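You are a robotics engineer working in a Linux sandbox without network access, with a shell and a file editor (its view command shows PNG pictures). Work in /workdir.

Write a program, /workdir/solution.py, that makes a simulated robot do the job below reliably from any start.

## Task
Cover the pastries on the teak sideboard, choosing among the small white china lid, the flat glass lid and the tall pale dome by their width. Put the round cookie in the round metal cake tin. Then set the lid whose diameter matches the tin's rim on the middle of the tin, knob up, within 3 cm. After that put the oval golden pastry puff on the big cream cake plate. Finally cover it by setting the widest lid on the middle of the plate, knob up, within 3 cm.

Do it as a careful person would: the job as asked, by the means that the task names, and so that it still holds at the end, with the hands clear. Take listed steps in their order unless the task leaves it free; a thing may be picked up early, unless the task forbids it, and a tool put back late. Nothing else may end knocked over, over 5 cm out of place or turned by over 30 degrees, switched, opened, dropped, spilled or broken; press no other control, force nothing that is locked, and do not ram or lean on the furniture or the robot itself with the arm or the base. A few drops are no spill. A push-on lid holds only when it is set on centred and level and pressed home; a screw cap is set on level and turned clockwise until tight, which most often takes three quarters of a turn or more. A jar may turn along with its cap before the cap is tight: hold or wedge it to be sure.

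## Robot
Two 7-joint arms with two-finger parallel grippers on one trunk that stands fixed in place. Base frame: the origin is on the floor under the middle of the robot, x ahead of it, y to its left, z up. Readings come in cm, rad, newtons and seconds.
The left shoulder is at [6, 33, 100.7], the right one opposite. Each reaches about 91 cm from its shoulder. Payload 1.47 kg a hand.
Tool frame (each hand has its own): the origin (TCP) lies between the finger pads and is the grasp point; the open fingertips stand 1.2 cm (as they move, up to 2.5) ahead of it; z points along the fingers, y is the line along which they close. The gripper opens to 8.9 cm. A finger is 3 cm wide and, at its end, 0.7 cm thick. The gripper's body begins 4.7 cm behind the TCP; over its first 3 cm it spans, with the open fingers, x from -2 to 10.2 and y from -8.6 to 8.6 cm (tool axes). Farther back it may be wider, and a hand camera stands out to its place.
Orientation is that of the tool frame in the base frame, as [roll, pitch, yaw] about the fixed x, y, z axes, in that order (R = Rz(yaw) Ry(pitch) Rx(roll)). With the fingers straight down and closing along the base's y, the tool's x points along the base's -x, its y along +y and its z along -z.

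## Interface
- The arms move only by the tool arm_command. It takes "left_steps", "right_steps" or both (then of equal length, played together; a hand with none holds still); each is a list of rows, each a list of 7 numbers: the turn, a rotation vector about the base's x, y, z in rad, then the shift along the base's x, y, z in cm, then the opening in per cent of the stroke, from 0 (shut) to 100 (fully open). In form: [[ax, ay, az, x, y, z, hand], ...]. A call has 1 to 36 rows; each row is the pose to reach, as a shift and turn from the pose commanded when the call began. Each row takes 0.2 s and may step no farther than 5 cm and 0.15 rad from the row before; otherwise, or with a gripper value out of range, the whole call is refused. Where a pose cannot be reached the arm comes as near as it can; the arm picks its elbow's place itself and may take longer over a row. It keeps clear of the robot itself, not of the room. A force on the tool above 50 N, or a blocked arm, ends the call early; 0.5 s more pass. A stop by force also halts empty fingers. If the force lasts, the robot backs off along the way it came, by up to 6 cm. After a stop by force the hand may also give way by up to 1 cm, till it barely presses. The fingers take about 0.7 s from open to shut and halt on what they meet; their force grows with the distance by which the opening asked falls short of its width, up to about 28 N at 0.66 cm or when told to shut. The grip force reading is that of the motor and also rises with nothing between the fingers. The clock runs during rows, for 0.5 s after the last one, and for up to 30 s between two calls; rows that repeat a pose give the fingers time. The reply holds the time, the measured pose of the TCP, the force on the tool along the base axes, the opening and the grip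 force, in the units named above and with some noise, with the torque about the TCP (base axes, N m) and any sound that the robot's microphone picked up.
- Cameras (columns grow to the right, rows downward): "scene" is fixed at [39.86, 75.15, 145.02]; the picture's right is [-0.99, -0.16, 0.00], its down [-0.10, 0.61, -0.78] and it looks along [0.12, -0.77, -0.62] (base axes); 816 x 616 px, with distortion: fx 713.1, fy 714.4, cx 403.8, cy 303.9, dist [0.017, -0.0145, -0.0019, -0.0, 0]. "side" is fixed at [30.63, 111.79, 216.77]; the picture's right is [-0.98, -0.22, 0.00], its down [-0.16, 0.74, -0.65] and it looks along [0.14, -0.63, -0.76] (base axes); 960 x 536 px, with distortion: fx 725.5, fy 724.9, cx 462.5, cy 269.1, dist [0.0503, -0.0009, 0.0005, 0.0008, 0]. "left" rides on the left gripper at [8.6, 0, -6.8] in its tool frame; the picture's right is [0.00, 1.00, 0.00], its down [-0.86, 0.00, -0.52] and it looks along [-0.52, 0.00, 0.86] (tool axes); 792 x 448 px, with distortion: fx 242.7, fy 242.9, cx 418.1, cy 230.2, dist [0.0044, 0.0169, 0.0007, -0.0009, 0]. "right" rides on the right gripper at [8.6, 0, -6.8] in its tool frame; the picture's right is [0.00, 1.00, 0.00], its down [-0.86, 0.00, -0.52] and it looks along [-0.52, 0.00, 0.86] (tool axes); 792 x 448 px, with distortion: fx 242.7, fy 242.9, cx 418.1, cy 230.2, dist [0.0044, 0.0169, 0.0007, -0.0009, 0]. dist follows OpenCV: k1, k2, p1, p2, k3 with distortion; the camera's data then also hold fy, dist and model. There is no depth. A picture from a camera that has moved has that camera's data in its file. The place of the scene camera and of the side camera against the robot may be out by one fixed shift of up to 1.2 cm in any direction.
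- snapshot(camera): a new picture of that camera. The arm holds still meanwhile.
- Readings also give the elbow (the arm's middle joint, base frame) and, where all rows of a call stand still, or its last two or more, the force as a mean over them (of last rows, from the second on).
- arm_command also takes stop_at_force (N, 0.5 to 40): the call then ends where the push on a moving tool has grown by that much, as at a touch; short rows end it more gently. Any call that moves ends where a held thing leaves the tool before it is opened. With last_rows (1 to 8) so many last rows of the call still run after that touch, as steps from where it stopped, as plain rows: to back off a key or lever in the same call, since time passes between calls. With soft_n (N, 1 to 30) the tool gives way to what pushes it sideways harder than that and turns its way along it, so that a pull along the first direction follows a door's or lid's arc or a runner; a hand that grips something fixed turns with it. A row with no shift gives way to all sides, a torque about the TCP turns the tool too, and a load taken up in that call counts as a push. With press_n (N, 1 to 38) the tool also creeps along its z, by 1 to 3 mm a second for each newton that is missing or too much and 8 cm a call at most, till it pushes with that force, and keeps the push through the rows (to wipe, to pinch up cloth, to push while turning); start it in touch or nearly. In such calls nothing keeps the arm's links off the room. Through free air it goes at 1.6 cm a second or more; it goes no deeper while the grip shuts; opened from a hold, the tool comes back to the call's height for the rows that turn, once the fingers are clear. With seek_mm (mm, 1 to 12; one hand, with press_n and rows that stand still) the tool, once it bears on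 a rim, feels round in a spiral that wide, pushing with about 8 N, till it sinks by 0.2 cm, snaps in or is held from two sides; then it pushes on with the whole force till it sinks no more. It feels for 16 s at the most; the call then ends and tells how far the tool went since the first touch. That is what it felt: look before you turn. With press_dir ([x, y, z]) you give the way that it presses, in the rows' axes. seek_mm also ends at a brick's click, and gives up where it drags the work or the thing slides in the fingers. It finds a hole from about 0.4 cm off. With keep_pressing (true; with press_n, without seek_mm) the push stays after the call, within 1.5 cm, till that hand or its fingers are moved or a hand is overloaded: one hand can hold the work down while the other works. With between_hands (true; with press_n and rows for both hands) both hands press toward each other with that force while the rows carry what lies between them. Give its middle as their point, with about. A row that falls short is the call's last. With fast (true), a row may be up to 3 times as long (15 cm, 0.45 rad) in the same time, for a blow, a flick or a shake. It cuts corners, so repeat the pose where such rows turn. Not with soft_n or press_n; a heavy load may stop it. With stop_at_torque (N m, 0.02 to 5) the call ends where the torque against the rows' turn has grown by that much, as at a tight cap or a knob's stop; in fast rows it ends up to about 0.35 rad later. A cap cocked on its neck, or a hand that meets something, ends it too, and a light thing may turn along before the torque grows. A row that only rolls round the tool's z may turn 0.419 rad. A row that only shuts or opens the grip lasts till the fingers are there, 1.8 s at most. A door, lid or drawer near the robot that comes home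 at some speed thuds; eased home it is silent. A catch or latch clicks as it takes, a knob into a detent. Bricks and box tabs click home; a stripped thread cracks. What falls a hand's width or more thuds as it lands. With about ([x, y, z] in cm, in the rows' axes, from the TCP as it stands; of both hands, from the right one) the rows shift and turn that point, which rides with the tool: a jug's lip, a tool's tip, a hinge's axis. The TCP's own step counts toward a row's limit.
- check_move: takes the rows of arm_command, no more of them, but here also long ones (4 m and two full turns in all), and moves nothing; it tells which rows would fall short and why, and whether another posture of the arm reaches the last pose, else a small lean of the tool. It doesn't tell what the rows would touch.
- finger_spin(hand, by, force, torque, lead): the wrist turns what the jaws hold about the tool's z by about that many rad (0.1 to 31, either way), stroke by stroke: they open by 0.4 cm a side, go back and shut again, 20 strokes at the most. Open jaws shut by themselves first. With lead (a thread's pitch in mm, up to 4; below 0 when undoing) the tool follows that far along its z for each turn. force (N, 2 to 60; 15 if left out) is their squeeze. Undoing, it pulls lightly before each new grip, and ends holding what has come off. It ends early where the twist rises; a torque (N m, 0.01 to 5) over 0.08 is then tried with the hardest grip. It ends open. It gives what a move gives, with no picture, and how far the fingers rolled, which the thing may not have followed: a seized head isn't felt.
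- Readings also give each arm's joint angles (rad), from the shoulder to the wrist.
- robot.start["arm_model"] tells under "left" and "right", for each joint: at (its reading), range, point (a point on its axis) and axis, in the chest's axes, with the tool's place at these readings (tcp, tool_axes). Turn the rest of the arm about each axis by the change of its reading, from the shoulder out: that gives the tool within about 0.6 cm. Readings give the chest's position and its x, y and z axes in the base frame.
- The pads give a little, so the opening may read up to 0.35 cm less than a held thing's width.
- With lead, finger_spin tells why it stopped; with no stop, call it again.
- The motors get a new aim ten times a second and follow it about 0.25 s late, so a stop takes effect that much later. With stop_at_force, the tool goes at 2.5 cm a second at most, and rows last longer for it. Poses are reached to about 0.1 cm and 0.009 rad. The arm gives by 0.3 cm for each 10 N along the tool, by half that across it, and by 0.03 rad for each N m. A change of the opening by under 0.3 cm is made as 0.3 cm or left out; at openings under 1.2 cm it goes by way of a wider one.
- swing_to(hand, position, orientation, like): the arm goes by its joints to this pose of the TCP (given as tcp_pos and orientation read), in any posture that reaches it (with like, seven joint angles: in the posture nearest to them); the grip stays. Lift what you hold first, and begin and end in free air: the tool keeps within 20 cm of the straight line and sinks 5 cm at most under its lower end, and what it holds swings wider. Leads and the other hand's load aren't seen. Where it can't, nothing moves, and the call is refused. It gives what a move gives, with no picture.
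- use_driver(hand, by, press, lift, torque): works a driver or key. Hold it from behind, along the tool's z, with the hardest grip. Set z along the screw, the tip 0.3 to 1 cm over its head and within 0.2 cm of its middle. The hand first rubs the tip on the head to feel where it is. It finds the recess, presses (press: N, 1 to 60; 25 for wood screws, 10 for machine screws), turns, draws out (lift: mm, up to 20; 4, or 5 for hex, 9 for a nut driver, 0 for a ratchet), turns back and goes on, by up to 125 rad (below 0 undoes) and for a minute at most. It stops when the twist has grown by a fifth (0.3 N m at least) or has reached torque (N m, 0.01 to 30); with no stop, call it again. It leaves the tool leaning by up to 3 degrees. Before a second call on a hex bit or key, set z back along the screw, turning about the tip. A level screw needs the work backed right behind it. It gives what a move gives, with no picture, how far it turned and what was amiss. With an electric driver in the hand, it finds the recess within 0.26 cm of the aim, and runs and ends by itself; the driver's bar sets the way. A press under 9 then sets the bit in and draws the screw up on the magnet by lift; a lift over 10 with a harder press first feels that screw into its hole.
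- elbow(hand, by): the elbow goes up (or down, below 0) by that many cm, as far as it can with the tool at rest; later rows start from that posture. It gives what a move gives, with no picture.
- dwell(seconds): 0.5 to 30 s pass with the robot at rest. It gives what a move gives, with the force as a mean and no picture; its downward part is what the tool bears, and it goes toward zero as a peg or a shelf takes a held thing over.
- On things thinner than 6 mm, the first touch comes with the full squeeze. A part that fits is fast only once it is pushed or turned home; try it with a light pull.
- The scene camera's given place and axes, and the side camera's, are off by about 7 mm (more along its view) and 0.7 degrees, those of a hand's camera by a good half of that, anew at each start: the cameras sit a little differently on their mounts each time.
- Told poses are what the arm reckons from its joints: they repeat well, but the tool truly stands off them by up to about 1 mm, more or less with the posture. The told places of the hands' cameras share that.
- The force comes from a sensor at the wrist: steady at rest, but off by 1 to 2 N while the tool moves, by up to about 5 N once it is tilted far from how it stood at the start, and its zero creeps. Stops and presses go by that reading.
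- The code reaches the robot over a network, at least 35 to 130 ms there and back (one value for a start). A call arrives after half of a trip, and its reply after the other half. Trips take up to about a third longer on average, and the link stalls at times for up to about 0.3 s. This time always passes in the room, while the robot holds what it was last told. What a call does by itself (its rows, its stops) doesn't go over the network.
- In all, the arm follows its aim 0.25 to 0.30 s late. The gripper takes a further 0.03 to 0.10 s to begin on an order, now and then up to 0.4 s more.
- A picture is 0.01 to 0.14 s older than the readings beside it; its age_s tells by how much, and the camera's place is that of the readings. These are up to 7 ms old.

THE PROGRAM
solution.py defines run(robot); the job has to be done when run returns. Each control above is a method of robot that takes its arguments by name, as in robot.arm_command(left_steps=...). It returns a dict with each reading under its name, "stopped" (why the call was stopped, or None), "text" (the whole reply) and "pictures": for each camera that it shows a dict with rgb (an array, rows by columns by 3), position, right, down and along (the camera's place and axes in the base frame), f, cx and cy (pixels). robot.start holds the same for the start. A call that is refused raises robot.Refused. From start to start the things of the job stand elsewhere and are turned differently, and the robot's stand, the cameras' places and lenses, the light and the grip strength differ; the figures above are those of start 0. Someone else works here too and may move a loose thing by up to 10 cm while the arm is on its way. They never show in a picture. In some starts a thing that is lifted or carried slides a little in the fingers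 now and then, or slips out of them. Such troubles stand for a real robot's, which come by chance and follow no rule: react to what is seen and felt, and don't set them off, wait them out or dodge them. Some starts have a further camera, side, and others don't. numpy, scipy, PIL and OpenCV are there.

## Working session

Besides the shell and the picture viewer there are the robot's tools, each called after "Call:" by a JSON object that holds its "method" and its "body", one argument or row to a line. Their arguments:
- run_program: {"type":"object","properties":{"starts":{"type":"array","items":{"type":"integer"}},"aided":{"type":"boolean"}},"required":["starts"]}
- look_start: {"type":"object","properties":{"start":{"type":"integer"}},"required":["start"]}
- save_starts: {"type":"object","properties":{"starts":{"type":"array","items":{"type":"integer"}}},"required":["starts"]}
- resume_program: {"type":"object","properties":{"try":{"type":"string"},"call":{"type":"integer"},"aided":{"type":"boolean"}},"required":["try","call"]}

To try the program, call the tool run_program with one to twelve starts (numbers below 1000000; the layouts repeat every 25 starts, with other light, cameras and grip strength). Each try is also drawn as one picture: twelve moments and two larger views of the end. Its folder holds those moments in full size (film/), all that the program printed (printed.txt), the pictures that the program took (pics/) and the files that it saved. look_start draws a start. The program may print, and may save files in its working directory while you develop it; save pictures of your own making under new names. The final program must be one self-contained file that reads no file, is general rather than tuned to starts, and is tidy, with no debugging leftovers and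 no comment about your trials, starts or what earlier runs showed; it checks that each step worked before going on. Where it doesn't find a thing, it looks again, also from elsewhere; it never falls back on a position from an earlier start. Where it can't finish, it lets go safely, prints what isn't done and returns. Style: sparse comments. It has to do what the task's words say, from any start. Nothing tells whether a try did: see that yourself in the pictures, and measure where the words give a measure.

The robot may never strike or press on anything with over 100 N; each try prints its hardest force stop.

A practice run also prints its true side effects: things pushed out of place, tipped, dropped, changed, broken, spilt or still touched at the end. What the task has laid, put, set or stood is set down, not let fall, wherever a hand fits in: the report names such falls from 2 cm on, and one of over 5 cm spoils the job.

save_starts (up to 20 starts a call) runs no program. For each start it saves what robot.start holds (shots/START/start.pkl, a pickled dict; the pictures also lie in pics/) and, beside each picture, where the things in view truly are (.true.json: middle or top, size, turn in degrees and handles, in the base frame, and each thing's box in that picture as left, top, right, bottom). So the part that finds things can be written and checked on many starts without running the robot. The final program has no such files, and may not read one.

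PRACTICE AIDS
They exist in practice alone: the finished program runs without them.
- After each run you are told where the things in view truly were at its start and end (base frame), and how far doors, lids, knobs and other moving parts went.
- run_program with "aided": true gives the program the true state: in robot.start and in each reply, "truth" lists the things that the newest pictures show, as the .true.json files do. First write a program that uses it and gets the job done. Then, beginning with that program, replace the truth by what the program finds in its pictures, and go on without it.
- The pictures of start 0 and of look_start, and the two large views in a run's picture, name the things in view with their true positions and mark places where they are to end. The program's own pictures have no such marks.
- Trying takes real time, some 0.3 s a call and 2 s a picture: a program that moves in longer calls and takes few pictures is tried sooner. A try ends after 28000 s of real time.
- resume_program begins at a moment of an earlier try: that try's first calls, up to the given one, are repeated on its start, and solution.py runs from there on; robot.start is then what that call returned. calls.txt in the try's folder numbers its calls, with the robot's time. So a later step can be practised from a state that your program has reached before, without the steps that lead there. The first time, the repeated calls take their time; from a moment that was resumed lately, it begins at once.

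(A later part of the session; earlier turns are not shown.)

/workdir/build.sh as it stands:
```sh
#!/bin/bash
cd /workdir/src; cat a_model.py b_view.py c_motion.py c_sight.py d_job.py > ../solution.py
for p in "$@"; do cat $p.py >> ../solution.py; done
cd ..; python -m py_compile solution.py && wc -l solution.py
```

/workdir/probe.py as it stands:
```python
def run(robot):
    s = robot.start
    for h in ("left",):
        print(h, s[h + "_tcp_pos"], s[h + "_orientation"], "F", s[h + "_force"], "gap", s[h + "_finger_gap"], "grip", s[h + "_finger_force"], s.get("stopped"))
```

```bash
cd /workdir; cp probe.py solution.py; for r in 056_start4002 056_start4007; do awk '/PLAN puff/{f=1} /PLAN dome/{f=0} f' runs/$r/trace.txt | grep "^#" | awk '$4=="n1" || /left the/' | sed 's/  */ /g' | cut -c1-100 | head -9; done
```

```text
#68 97.3 l n1 [ 57.58 -24.6 85.82] [ -5. -23. 102.] F[-0.2, 0.1, 0.1] gap 6.85 0.0N 
#69 98.1 l n1 [ 57.58 -24.58 85.87] [ -5. -23. 102.] F[-0.5, 0.4, 0.8] gap 6.57 3.5N 
#70 99.1 l n1 [ 57.57 -24.58 85.76] [ -5. -23. 102.] F[-0.1, 0.1, 0.1] gap 7.52 0.0N 
#71 100.1 l n1 [ 57.56 -24.58 85.84] [ -5. -23. 102.] F[-0.1, 0.5, 0.8] gap 6.52 4.0N 
#72 101.1 l n1 [ 57.56 -24.58 85.83] [ -5. -23. 102.] F[-0.4, 0.0, 0.1] gap 7.36 0.0N 
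#73 102.8 l n1 [ 57.58 -24.56 85.84] [ -5. -23. 102.] F[0.1, 0.2, 1.1] gap 6.44 3.6N 
#74 103.8 l n1 [ 57.58 -24.56 85.81] [ -5. -23. 102.] F[0.0, 0.2, 0.0] gap 7.28 0.1N 
#75 105.6 l n1 [ 57.62 -24.58 85.91] [ -5. -22. 102.] F[-0.6, 0.0, 2.2] gap 6.36 6.6N 
#77 107.4 l n1 [ 57.63 -24.62 86.83] [ -5. -23. 102.] F[-0.1, 0.0, -0.4] gap 6.31 6.8N 
#68 93.3 l n1 [ 51.76 -22.84 85.53] [ -0. -19. 107.] F[0.2, 0.2, 0.4] gap 6.83 1.0N 
#69 94.3 l n1 [ 51.75 -22.83 85.58] [ 0. -19. 107.] F[0.2, 0.2, 1.7] gap 6.64 4.2N 
#70 95.3 l n1 [ 51.77 -22.85 85.47] [ 0. -19. 107.] F[-0.3, 0.3, 0.1] gap 7.48 0.1N 
#71 96.3 l n1 [ 51.78 -22.84 85.55] [ -0. -19. 107.] F[-0.3, 0.7, 2.0] gap 6.64 4.5N 
#72 97.3 l n1 [ 51.77 -22.85 85.48] [ 1. -18. 107.] F[-0.1, 0.1, -0.3] gap 7.37 0.3N 
#73 98.3 l n1 [ 51.78 -22.83 85.57] [ 0. -19. 107.] F[0.0, 0.9, 1.7] gap 6.56 6.2N 
#75 100.1 l n1 [ 51.71 -22.83 86.6 ] [ 0. -19. 106.] F[0.1, 0.3, -0.6] gap 6.56 6.2N 
#80 109.5 l n1 [ 52.2 -16.99 85.56] [ 1. -19. 115.] F[-0.3, 0.4, -0.1] gap 7.56 0.1N 
#95 125.7 l n1 [ 52.2 -17.28 86.01] [-6. 8. 17.] F[0.0, 0.2, -0.2] gap 3.89 0.0N 
```

Call:
{"method": "resume_program", "body": {
  "try": "053_start4009",
  "call": 54
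}}

```text
start 4009: the program ran to its end; ended at 76 s after 0 calls; force stops 0; side effects: back blind slat37 was changed; soup pot lid is still touched; picture: runs/057_start4009/film.png
truly, at the start (base frame, cm): cashew cookie middle [44.0, -22.6, 83.4], turned 88.0 degrees; round cake tin middle [54.0, -5.0, 86.0], turned -90.0 degrees; glass pot lid middle [74.0, -4.0, 85.2], turned -90.0 degrees; curry puff middle [52.7, -22.8, 84.3], turned 109.0 degrees; cake plate middle [58.0, 20.0, 83.9], turned -90.0 degrees; cake dome middle [67.7, -24.0, 89.5], turned -90.0 degrees; big black oven door middle [43.0, -62.4, 103.1], turned to 0.0 degrees (shut 0.0, open 88.0); china mug lid middle [47.0, 37.0, 84.5], turned -90.0 degrees; pink towel middle [51.4, -66.0, 117.3], its own corners [[41.0, -33.9, 103.6], [42.1, -100.9, 104.9], [72.2, -98.2, 113.3], [72.1, -34.3, 113.0]], 69% lying open; drinking glass middle [56.0, 45.0, 88.8], turned -90.0 degrees
truly, at the end (base frame, cm): cashew cookie middle [53.8, -4.9, 83.7], turned 89.0 degrees; round cake tin middle [54.0, -5.0, 86.0], turned -90.0 degrees; glass pot lid middle [75.9, 1.0, 85.2], turned -90.0 degrees; curry puff middle [52.7, -22.8, 84.3], turned 109.0 degrees; cake plate middle [58.0, 20.0, 83.9], turned -90.0 degrees; cake dome middle [67.7, -24.0, 89.5], turned -90.0 degrees; big black oven door middle [43.0, -62.4, 103.1], turned to 0.0 degrees (shut 0.0, open 88.0); drinking glass middle [70.0, 37.0, 88.8], turned -90.0 degrees; pink towel middle [51.4, -66.0, 117.3], its own corners [[41.0, -33.9, 103.6], [42.1, -100.9, 104.9], [72.2, -98.2, 113.3], [72.1, -34.3, 113.0]], 69% lying open; thai tea box middle [53.2, -2.1, 52.1], turned -82.0 degrees; drinking glass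 middle [66.0, 45.0, 88.8], turned -90.0 degrees
truly, parts that move: big black oven door turns from 0 (shut) to 88 (open) degrees: 0 at the start, 0 to 0 on the way, 0 at the end
left [75.01, 1.04, 88.31] [-3.136, -0.846, -0.004] F [0.9, -0.6, 2.6] gap 3.61 grip 23.6 None
```

```bash
cd /workdir && ./build.sh && wc -l solution.py src/* && diff solution.py bak/solution_053.py && echo same; ls; ls runs | tail -30
```

```text
1209 solution.py
  1209 solution.py
   322 src/a_model.py
    71 src/aided.py
    21 src/aided_tail.py
   112 src/b_view.py
   156 src/c_motion.py
   206 src/c_sight.py
   413 src/d_job.py
    65 src/dev.py
    11 src/exp1.py
    42 src/exp2.py
    28 src/exp3.py
    11 src/exp4.py
    18 src/exp5.py
    25 src/exp6.py
    24 src/inject.py
     1 src/noside.py
  2735 total
same
__pycache__
around.sh
ba.pkl
ba1.py
ba2.py
bak
build.sh
camz.py
carve.py
chk.py
chk2.py
chk3.py
ck.sh
ckcmp.py
ckfake.py
ckg.py
cls.py
data.py
dbg.py
dg.sh
ev1.pkl
ev1.py
ev2.py
ev3.py
fake.py
fin.py
fin2.py
fp.py
fp2.py
fq.sh
kn.py
lib_dev.py
lm.py
lm2.py
m.png
m2.png
mkdrop.py
mont.py
moved.py
ortho.py
ortho2.py
ov.py
parts
pics
probe.py
r1.txt
r2.txt
replay.py
rm1.py
rm2.py
rp.py
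runs
shots
slides.py
slips.py
solution.py
src
start0
sub.py
sv.py
tin1.py
tin2.py
tr.sh
upmap.py
v
wb.py
046_start2021
047_start2021
048_start2021
049_start3010
049_start3021
049_start3035
049_start3046
050_start3035
051_start3021
052_start3021
052_start3023
052_start3035
052_start3060
053_start4000
053_start4001
053_start4002
053_start4003
053_start4004
053_start4005
053_start4006
053_start4007
053_start4008
053_start4009
053_start4010
053_start4011
054_start4009
055_start4009
056_start4002
056_start4007
057_start4009
```

```bash
cd /workdir && cat src/a_model.py src/b_view.py
```

```text
"""Cookie into the tin, the matching lid on the tin, puff onto the plate, the widest lid over it.

Lengths are in cm, in the base frame. A pose is [x, y, z, roll, tilt, heading]: heading is where the
camera's side of the hand faces, tilt swings the fingers from straight down toward that heading.
"""
from dataclasses import dataclass

import cv2
import numpy as np
from scipy.ndimage import maximum_filter1d
from scipy.spatial.transform import Rotation

HANDS = ("left", "right")
STROKE = 8.88
JAW_STEP = 0.35     # the smallest that the jaws make well
TOP = 83.0
UP = np.array([0.0, 0, 1, 0, 0, 0])
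CAMERA = np.array([8.6, 0, -6.8])     # in the tool's axes
HOPELESS = 150.0
SEEN = 0.35
SHARES = np.r_[0:9, 8] / 8     # of a carry's way; at its end the hand sinks straight down
MIDDLE = np.array([19, 35, TOP])
HOMES = {"left": np.array([27.0, 35, 113]), "right": np.array([27.0, -35, 113])}

# What the arms keep out of, as spans of depth behind the sideboard's front edge, of distance left of
# the oven's side, and of height.
FURNITURE = np.array([
    [36.9, 55, -60, 150, 87.3, 230],   # blind
    [1, 41, -55, 0.5, 83, 120],        # oven
    [-2, 3, -55, 6.7, 109, 119],       # its handle and the towel that hangs over it
    [-5, 2.5, -55, 2.7, 103, 119],
    [0.5, 33.5, -55, 2.2, 111, 120.5],
    [12, 33, 77, 90, 83, 95],          # drinking glasses
    [26, 33, 69.5, 77, 83, 95],
    [0, 45, 88, 150, 83, 145],         # covered appliance
])

# Edges to be matched in pictures: both ends, and the way out of the surface that ends there. Those of the
# room are given as above; those of a finger in the tool's axes, from the middle of its pad's tip.
LANDMARKS = {
    "wood": [[1.5, 2, 83, 1.5, 40, 83, -1, 0, 0], [1.5, 45, 83, 1.5, 84, 83, -1, 0, 0],     # front edge
             [3.7, -60, 0, 3.3, 120, 0, -3, 0, 0], [4, -0.5, 83, 20, -0.5, 83, 0, -1, 0]],  # foot, foot of the oven
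    "black": [[37.5, 0, 97, 37.3, 0, 110, 1, 0, 0]],                                        # back of the oven
    "pink": [[6, 0.3, 112.7, 31, 0.3, 112.3, 0, 0, -1]],                                    # towel
    "blue": [[12.4, 90.2, 83.2, 4.1, 95.1, 83.2, -0.6, -0.8, 0], [13.5, 90, 85, 15.2, 90, 103, 1, 0, 0]],  # cover
}
FINGER = [[-1.28, -0.04, -3.14, -1.28, -0.04, -0.54, 0, -1, 0], [-0.88, 0.04, -0.04, 1.22, 0.04, -0.04, 0, -1, 0],
          [1.42, 0.15, -0.02, 1.42, 0.55, -0.02, 0, 0, 1], [1.62, 0.7, -0.54, 1.62, 0.7, -1.74, 0, 1, 0]]


class Stuck(Exception):
    """A step cannot go on as it was planned."""


@dataclass(eq=False)
class Thing:
    name: str
    colour: str
    rings: tuple            # level circles that outline it: (shift along its length, radius, height)
    radius: float
    height: float           # without the knob
    knob: tuple = None      # radius, top
    floor: float = None     # of a vessel
    pinch: tuple = None     # half length and half width of the part to hold, its height, lowest fingertip
    oval: bool = False
    at: np.ndarray = None   # middle of its base
    yaw: float = 0.0
    lean: tuple = (0, 0)    # rotation vector about the middle of its base
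    width: float = None     # as measured
    lost: bool = True       # its place is not to be trusted
    fell: bool = False      # it last left the fingers by slipping
    margin: float = 0.0     # least clearance on the way to it; it grows with each bump

    def solids(self):
        x, y, z = self.at
        hollow = 0 if self.floor is None else self.radius - (0.8 if self.height > 3 else 3)
        parts = [[x, y, z + self.height / 2, 0, 0, self.height / 2, self.radius, hollow]]
        if self.knob:
            parts.append([x, y, z + self.knob[1] / 2, 0, 0, self.knob[1] / 2, self.knob[0], 0])
        return parts

    def flat(self):
        """Whether it can be held only by fingertips that rest on the top."""
        return self.pinch[3] == 0

    def tumbled(self):
        """Whether it is a lid that may lie anyhow."""
        return bool(self.fell and self.knob)

    def state(self):
        return np.array([*self.at, self.yaw, *self.lean, 1])

    def settle(self, state):
        self.at, self.yaw, self.lean, self.lost = state[:3], state[3], tuple(state[4:6]), False

    def seat(self, thing):
        """Where another thing's base lies once it is in or on the middle of this one."""
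        return self.at + [0, 0, self.floor if self.floor and thing.radius < self.radius - 1.5 else self.height]

    def leeway(self):
        """How far off a vessel's middle it may be set on purpose."""
        return 1.2 if self.knob else 2.5

    def span(self, heading):
        """Width between fingers that close across this heading."""
        skew = heading - self.yaw
        return 2 * np.hypot(self.pinch[0] * np.sin(skew), self.pinch[1] * np.cos(skew))

    def opening(self, heading):
        return np.minimum(self.span(heading) + (2.4 if self.knob else 1.6), STROKE)


def known_things():
    puff = ((0, 2.08, 1.38), (1.2, 1.95, 1.38), (-1.2, 1.95, 1.38), (2.2, 1.48, 1.38), (-2.2, 1.48, 1.38),
            (1, 1.58, 2.1), (-1, 1.58, 2.1), (1, 1.58, 0.4), (-1, 1.58, 0.4))
    dome = ((0, 10.4, 0), (0, 10.22, 4), (0, 9.92, 8), (0, 8.45, 10.5))
    return (
        Thing("cookie", "golden", ((0, 2.45, 0.22), (0, 2.03, 0.9)), 2.5, 0.9, pinch=(2.45, 2.45, 0.13, 0)),
        Thing("puff", "golden", puff, 3.4, 2.5, pinch=(3.4, 1.9, 1.25, 0.2), oval=True),
        Thing("tin", "grey", ((0, 9.03, 5.9),), 9.0, 6, floor=0.3),
        Thing("plate", "pale", ((0, 13.9, 1.4),), 13.0, 1.8, floor=1.1),
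        Thing("china lid", "pale", ((0, 4.15, 0.25),), 4.05, 1.5, knob=(0.9, 3), pinch=(0.9, 0.9, 2.5, 1.5)),
        Thing("glass lid", "grey", ((0, 9.3, 0.35),), 8.9, 0.6, knob=(1.75, 4.4), pinch=(1.75, 1.75, 3.85, 2.55)),
        Thing("dome", "pale", dome, 10.3, 10.6, knob=(1.2, 13.1), pinch=(1.2, 1.2, 12.4, 10.95)),
    )


def wrap(angle):
    return (angle + np.pi) % (2 * np.pi) - np.pi


def bundle(*parts):
    return np.stack(np.broadcast_arrays(*parts), -1).astype(float)


def tool_axes(pose):
    (cr, ct, ch), (sr, st, sh) = (np.moveaxis(f(pose[..., 3:]), -1, 0) for f in (np.cos, np.sin))
    x, y, z = bundle(ct * ch, ct * sh, st), bundle(sh, -ch, 0), bundle(st * ch, st * sh, -ct)
    cr, sr = cr[..., None], sr[..., None]
    return np.stack([x, cr * y + sr * z, cr * z - sr * y], -1)


def eye_of(pose):
    return pose[..., :3] + tool_axes(pose) @ CAMERA


def fingertip(gap):
    """How far the fingertips stand ahead of the TCP."""
    return np.sqrt(5.5 ** 2 - (gap / 2 - 0.89) ** 2) - 3


def grip_pose(thing, base, roll, tilt, heading, span, shy):
    """Pose that holds a thing, `span` wide, with its base at `base`: in the middle of the slanted pads or, if shy, at their tips."""
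    pose = bundle(0, 0, 0, roll, tilt, heading)
    x, y, z = np.moveaxis(tool_axes(pose), -1, 0)
    level, lowest = thing.pinch[2:]
    depth, slope = level - lowest, np.tan(np.abs(tilt) + 1e-6)
    half = np.minimum(depth / slope + depth * slope, 3 / np.cos(tilt)) / 2
    from_corner = half - depth * slope + shy * (half - 0.45)
    ahead = np.sign(tilt) * (1.5 * np.cos(tilt) - from_corner)
    rise = 1.5 * np.abs(x[..., 2]) + (span / 2 + 0.7) * np.abs(y[..., 2]) - depth
    tips, across = bundle(ahead * np.cos(heading), ahead * np.sin(heading), rise), bundle(np.sin(heading), -np.cos(heading), 0)
    tips -= across * ((tips * y).sum(-1) / (across * y).sum(-1))[..., None]
    pose[..., :3] = base + [0, 0, level] + tips - z * fingertip(np.asarray(span))[..., None]
    return pose


def tipping(lean):
    lean = np.asarray(lean, float)
    return Rotation.from_rotvec(bundle(lean[..., 0], lean[..., 1], 0)).as_matrix()


def tipped(pose, about, lean):
    turn = tipping(lean)
    x, y, _ = np.moveaxis(turn @ tool_axes(pose), -1, 0)
    tilt, heading = np.arcsin(x[..., 2]), pose[..., 5] + wrap(np.arctan2(x[..., 1], x[..., 0]) - pose[..., 5])
    roll = np.arcsin(np.clip(-y[..., 2] / np.cos(tilt), -1, 1))
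    return np.concatenate([about + (pose[..., :3] - about) @ turn.T, bundle(roll, tilt, heading)], -1)


def backed_off(pose, back, up):
    return pose + up * UP - back * np.concatenate([tool_axes(pose)[..., 2], 0 * pose[..., :3]], -1)


def between(keys, stride, turn):
    """Evenly spaced poses from each key pose [..., key, pose] to the next, without the first."""
    legs = []
    for a, b in zip(np.moveaxis(keys, -2, 0), np.moveaxis(keys, -2, 0)[1:]):
        shift, swing = np.linalg.norm((b - a)[..., :3], axis=-1), np.linalg.norm((b - a)[..., 3:], axis=-1)
        count = max(1, int(np.ceil(max(shift.max() / stride, swing.max() / turn))))
        legs += [a + (b - a) * step / count for step in range(1, count + 1)]
    return np.stack(legs, -2)


def search(cost, low, high, usual=np.nan, size=128, rounds=4):
    """Minimise a batched cost over a box, sampling first near the usual values and then round the best trials."""
    rng = np.random.default_rng(0)
    low, high = np.array(low, float), np.array(high, float)
    trials = rng.uniform(low, high, (2 * size, len(low)))
    trials += np.nan_to_num(usual - trials) * np.linspace(1, 0, 2 * size)[:, None] ** 0.5
    for shrink in 7 * 1.7 ** np.arange(rounds):
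        costs = cost(trials)
        best = trials[np.argsort(costs)[:size // 8]]
        noise = rng.normal(size=(size, len(low))) * (high - low) / shrink * (rng.random((size, len(low))) < 0.6)
        parents = (len(best) * rng.random(size) ** 2).astype(int)
        trials = np.r_[best[:4], np.clip(best[parents] + noise, low, high)]
    return best[0], costs.min()


def peaks(trials, costs, count, apart):
    """The best trials that lie well apart from each other."""
    found = []
    while len(found) < count and np.isfinite(costs).any():
        found.append(trials[costs.argmin()])
        costs = np.where(np.linalg.norm((trials - found[-1])[:, :len(apart)] / apart, axis=1) < 1, np.inf, costs)
    return found


class Room:
    """The sideboard's frame. Solids are [x, y, z, half depth, half length, half height, radius, hollow]."""

    def __init__(self, x, y, heading):
        self.corner, self.heading = np.array([x, y, 0.0]), heading
        self.turn = Rotation.from_euler("z", heading).as_matrix()
        middle, half = (FURNITURE[:, 1::2] + FURNITURE[:, ::2]) / 2, (FURNITURE[:, 1::2] - FURNITURE[:, ::2]) / 2
        self.furniture = np.c_[self.to_base(middle), half, np.zeros((len(half), 2))]

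    def to_base(self, points):
        return np.asarray(points, float) @ self.turn.T + self.corner

    def from_base(self, points):
        return (points - self.corner) @ self.turn

    def gaps(self, points, solids):
        """Level and upright distances of the points from each solid in turn."""
        u, v, w = np.moveaxis(self.from_base(points), -1, 0).astype(np.float32, order="C")
        for x, y, z, depth, length, height, radius, hollow in np.c_[self.from_base(solids[:, :3]), solids[:, 3:]].tolist():
            if radius:
                away = np.sqrt((u - x) ** 2 + (v - y) ** 2)
                level = np.maximum(away - radius, hollow - away) if hollow else away - radius
            else:
                level = outside(np.abs(u - x) - depth, np.abs(v - y) - length)
            yield level, np.abs(w - z) - height


def outside(a, b):
    return np.sqrt(np.maximum(a, 0) ** 2 + np.maximum(b, 0) ** 2) + np.minimum(np.maximum(a, b), 0)


class Arm:
    """Kinematics of one arm, for batches of joint angles, and its bulk as spheres."""

    def __init__(self, start, hand):
        model, chest = start["arm_model"][hand], np.array(start["chest axes"]).T
        self.side = 1 if hand == "left" else -1
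        self.rest, self.limits = np.array(model["at"]), np.array(model["range"]) + [0.08, -0.08]
        self.limits[3] = 0.38, 2.6     # the elbow, from stretched to as far folded as it is driven
        self.points = np.array(model["point"]) @ chest.T + start["chest position"]
        self.axes = np.array(model["axis"]) @ chest.T
        self.axes /= np.linalg.norm(self.axes, axis=1, keepdims=True)
        self.tcp = chest @ model["tcp"] + start["chest position"]
        self.tool = Rotation.from_matrix(chest @ np.array(model["tool_axes"]).T).as_matrix()
        self.reach = sum(np.linalg.norm(np.diff(self.points[[0, 3, 5]], axis=0), axis=1))
        self.skews = np.array([np.cross(np.eye(3), axis) for axis in self.axes])

    def forward(self, joints):
        """TCP, tool axes, and a point and the axis of each joint."""
        angle = (joints - self.rest)[..., None, None]
        turns = np.eye(3) + np.sin(angle) * self.skews + (1 - np.cos(angle)) * (self.skews @ self.skews)
        for j in range(1, 7):
            turns[:, j] = turns[:, j - 1] @ turns[:, j]
        links = np.einsum("njab,jb->nja", turns, np.diff(np.r_[self.points, [self.tcp]], axis=0))
        ends = self.points[0] + np.cumsum(links, 1)
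        return ends[:, 6], turns[:, 6] @ self.tool, ends - links, np.einsum("njab,jb->nja", turns, self.axes)

    def follow(self, joints, poses):
        """Track paths [path, step, pose] by least joint motion, as the arm does; gives frames and misses."""
        joints = np.tile(joints, (len(poses), 1))
        frame, frames, misses = self.forward(joints), [], []
        for place, aim in zip(poses[..., :3].swapaxes(0, 1), tool_axes(poses).swapaxes(0, 1)):
            for tries in range(5):
                twist = aim @ frame[1].swapaxes(1, 2)
                error = np.c_[place - frame[0], 12.5 * (twist - twist.swapaxes(1, 2))[:, [2, 0, 1], [1, 2, 0]]]
                miss = np.linalg.norm(error, axis=1)
                busy = (miss > 0.05) & (miss < (np.inf if tries < 2 else 3))
                if tries == 4 or not busy.any():
                    break
                tcp, _, points, axes = (part[busy] for part in frame)
                jacobian = np.concatenate([np.cross(axes, tcp[:, None] - points), 25 * axes], 2)
                normal = jacobian.swapaxes(1, 2) @ jacobian + (0.5 + 3 * miss[busy, None, None]) * np.eye(6)
                change = (jacobian @ np.linalg.solve(normal, error[busy, :, None]))[..., 0]
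                change /= np.maximum(1, np.abs(change).max(1, keepdims=True) / 0.4)
                joints[busy] = np.clip(joints[busy] + change, *self.limits.T)
                for part, new in zip(frame, self.forward(joints[busy])):
                    part[busy] = new
            frames.append([part.copy() for part in frame])
            misses.append(miss)
        return [np.stack(part, 1) for part in zip(*frames)], np.stack(misses, 1)

    def spheres(self, frame, gap):
        """Middles [..., sphere, xyz] and radii of spheres that cover the fingers, hand and links."""
        tcp, tool, points, axes = frame
        half, tip = np.asarray(gap, float) / 2, fingertip(gap)
        hand = [(x, side * y, z, r) for side in (-1, 1) for x, y, z, r in (
            (0.85, half + 0.3, tip - 0.65, 0.65), (-0.85, half + 0.3, tip - 0.65, 0.65),
            (0.6, half + 0.5, tip - 2.3, 0.9), (-0.6, half + 0.5, tip - 2.3, 0.9), (0, half + 0.9, tip - 4, 1.4),
            (0, half + 2.5, tip - 6.1, 1.7), (0, half / 2 + 3, tip / 2 - 7.5, 1.6), (0, 3, -7.8, 2.6),
            (0, 2, -10.5, 3.7), (-4.6, 1.2, -10.5, 1.9))]
        hand += [(8.9, 0, -7.5, 2), (6, 0, -9.3, 1.2), (-3.6, 0, -13, 2.8)]
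        hand += [(0, 0, -back, 4.3) for back in (14, 18, 22, 26)]
        local = np.stack([bundle(x, y, z + 0 * half) for x, y, z, _ in hand], -2)
        elbow, fore, wrist = points[..., 3, :], points[..., 4, :], points[..., 5, :]
        along = axes[..., 4, :] * np.sign(((elbow - fore) * axes[..., 4, :]).sum(-1, keepdims=True))
        bulge = 7 * self.side * axes[..., 5, :]
        links = [(wrist + share * bulge, 4.7) for share in (-0.4, 0.3, 1)]
        links += [(fore + back * along + share * bulge, 4.7) for back, share in
                  ((5, 0.95), (10, 0.6), (14, 0.25), (18, 0), (23, 0), (28, 0))]
        links += [(elbow + shift * axes[..., 3, :], 6) for shift in (-6, 0, 6)]
        links += [(points[..., 0, :] * (1 - share) + points[..., 2, :] * share, 6) for share in (0, 0.35, 0.7)]
        middles = np.concatenate([tcp[..., None, :] + local @ tool.swapaxes(-1, -2),
                                  np.stack([middle for middle, _ in links], -2)], -2)
        return middles, np.array([part[-1] for part in hand + links])


def ramp(value, low, high):
    return np.clip((value - low) / (high - low), 0, 1)


def white_balance(picture):
    """Gains that take a camera's colour cast off the room's plain surfaces, leaving the warm light."""
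    pixels = np.array(picture["rgb"][::4, ::4], float).reshape(-1, 3)
    level = pixels.max(1)
    plain = pixels[(level > 70) & (level < 235) & (pixels.min(1) > 0.62 * level)]
    return np.float32([1.02, 1, 0.93] / np.median(plain / plain[:, 1:2], axis=0) if len(plain) > 500 else [1, 1, 1])


def surfaces(colour):
    """How much each pixel looks like each kind of surface, from 0 to 1."""
    red, green, blue = cv2.split(colour)
    level = np.maximum(np.maximum(red, green), blue) + 8
    reddish, yellowish = (red - green) / level, (green - blue) / level
    plain = ramp(np.abs(reddish + yellowish), 0.46, 0.32) * ramp(np.abs(reddish), 0.22, 0.12)
    return {"golden": ramp(yellowish - reddish, -0.08, 0) * ramp(reddish + yellowish, 0.38, 0.48) * ramp(green, 12, 26),
            "wood": ramp(reddish, 0.14, 0.26) * ramp(yellowish - reddish, 0.1, 0) * ramp(yellowish, 0, 0.1),
            "pink": ramp(reddish, 0.35, 0.55) * ramp(yellowish, -0.05, -0.15) * ramp(red, 40, 70),
            "blue": ramp(reddish + yellowish, -0.25, -0.4) * ramp(reddish, -0.05, -0.15) * ramp(blue, 30, 50),
            "black": ramp(level, 90, 50),
            "pale": plain * ramp(green, 70, 130),
            "grey": plain * ramp(green, 18, 36) * (1 - 0.7 * ramp(green, 140, 190))}


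def across(edges, spread, count):
    """Points [probe, offset, xyz] on both sides of straight edges."""
    start, end, way_out = np.reshape(edges, (-1, 3, 1, 1, 3)).swapaxes(0, 1)
    offsets = spread * np.array([[-1], [-2.5], [1], [2.5]])
    return (start + np.linspace(0, 1, count)[:, None, None] * (end - start) + offsets * way_out).reshape(-1, 4, 3)


def outline(rings, states, eye, offsets, count):
    """Points [state, probe, offset, xyz] across the silhouette of a thing. A state is place, yaw, lean and scale."""
    turn = tipping(states[:, 4:6]) @ Rotation.from_euler("z", states[:, 3:4]).as_matrix()
    x, y, z = np.einsum("nab,na->bn", turn, eye - states[:, :3])[..., None, None]
    angles = np.arange(count)[:, None] * 2 * np.pi / count
    cos, sin, rings = np.cos(angles), np.sin(angles), np.array(rings, float)
    slope = ((rings[:, 0] - x) * cos - y * sin + rings[:, 1]) / np.maximum(z - rings[:, 2], 0.5)
    shift, radius, height = np.moveaxis(rings[slope.argmax(-1)], -1, 0)[..., None]
    radius = radius * states[:, 6, None, None] + offsets
    local = bundle(shift + radius * cos, radius * sin, height).reshape(len(states), -1, 3)
    return (states[:, None, :3] + local @ turn.swapaxes(1, 2)).reshape(*radius.shape, 3)


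class View:
    """One picture, freed of its distortion. What cannot be seen in it is NaN, and counts neither for nor against a match."""

    def __init__(self, picture, gains):
        lens = np.array([[picture["f"], 0, picture["cx"]], [0, picture.get("fy", picture["f"]), picture["cy"]], [0, 0, 1]])
        rgb, dist = np.array(picture["rgb"], np.float32) * gains, np.array(picture.get("dist", np.zeros(5)), float)
        straight = cv2.initUndistortRectifyMap(lens, dist, None, lens, rgb.shape[1::-1], cv2.CV_32FC1)
        colour = cv2.remap(cv2.GaussianBlur(rgb, (0, 0), 0.7), *straight, cv2.INTER_LINEAR, borderValue=(np.nan,) * 3)
        self.eye, self.focal = np.array(picture["position"], float), picture["f"]
        self.matrix = lens @ [picture[axis] for axis in ("right", "down", "along")]
        self.kinds, self.shades = surfaces(colour), colour[..., ::2] + 10

    def blank(self, middles, radii):
        height, width = self.shades.shape[:2]
        rows, columns = np.mgrid[2:height:4, 2:width:4]
        rays = (bundle(columns, rows, 1) @ np.linalg.inv(self.matrix).T).astype(np.float32)
        rays /= np.linalg.norm(rays, axis=-1, keepdims=True)
        middles = (middles - self.eye).astype(np.float32)
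        tangents = (middles ** 2).sum(1) - radii ** 2
        blocked = (rays @ middles[tangents > 4].T > np.sqrt(tangents[tangents > 4])).any(-1)
        self.shades[cv2.resize(blocked.astype(np.uint8), (width, height), interpolation=cv2.INTER_NEAREST) > 0] = np.nan

    def pixels(self, points):
        image = (points - self.eye) @ self.matrix.T
        return np.clip(image[..., :2] / np.maximum(image[..., 2:], 0.1), -9999, 9999).astype(np.float32)

    def layer(self, kind, rivals=()):
        """What is needed to match one kind of surface, without the things that could be mistaken for it."""
        layer = np.dstack([self.shades, self.kinds[kind], self.kinds["wood"] * (1 - self.kinds[kind])])
        for thing in rivals:
            rim = self.pixels(outline(thing.rings, thing.state()[None], self.eye, np.array([0.4]), 24)[0, :, 0])
            cv2.fillConvexPoly(layer, cv2.convexHull(rim.astype(np.int32)), (np.nan,) * 4)
        return layer

    def probe(self, layer, points):
        """For points [trial, probe, offset] across edges: the contrast, the kind and wood inside, and the kind outside."""
        pixels = self.pixels(points.reshape(len(points), -1, 3))
        values = cv2.remap(layer, pixels, None, cv2.INTER_LINEAR, borderValue=(np.nan,) * 4)
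        inner, outer = np.moveaxis(values.reshape(*points.shape[:2], 2, -1, 4), (2, 4), (0, 1))
        level = np.maximum(inner[:2], outer[:2])
        step = np.abs(inner[:2] - outer[:2]) / np.maximum(level[..., :1], level[..., -1:])
        return step.max(0), inner[2], inner[3], outer[2]

    def match(self, layer, points):
        """From 1 where the kind of surface ends at these edges, to below 0 where bare wood shows instead."""
        contrast, own, wood, _ = self.probe(layer, points)
        return np.nan_to_num(ramp(contrast, 0.1, 0.6) * own - 0.7 * wood).mean((1, 2))

    def likeness(self, layer, thing, states, slack=0):
        """How well the thing is seen in each state; with a slack of some cm the match is rough and quick."""
        pixel = np.linalg.norm(states[:, :3].mean(0) - self.eye) / self.focal

        def points(rings, count):
            spread = np.array([slack]) if slack else max(1.5 * pixel, 0.085 + 0.015 * rings[0][1]) * np.array([1, 2.5])
            return outline(rings, states, self.eye, np.r_[-spread, spread], count // 3 if slack else count)

        rim = self.match(layer, points(thing.rings, 48))
        if not thing.knob:
            return rim
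        contrast, own, _, around = self.probe(layer, points([(0, thing.knob[0], thing.pinch[2])], 24))
        if thing.colour == "grey":      # the knob on the glass is dark; the others show only faintly
            return 0.6 * rim + 0.4 * np.nan_to_num(ramp(contrast, 0.1, 0.6) * around - own).mean((1, 2))
        return 0.85 * rim + 0.4 * np.nan_to_num(ramp(contrast, 0.02, 0.1) * own * around).mean((1, 2))
```

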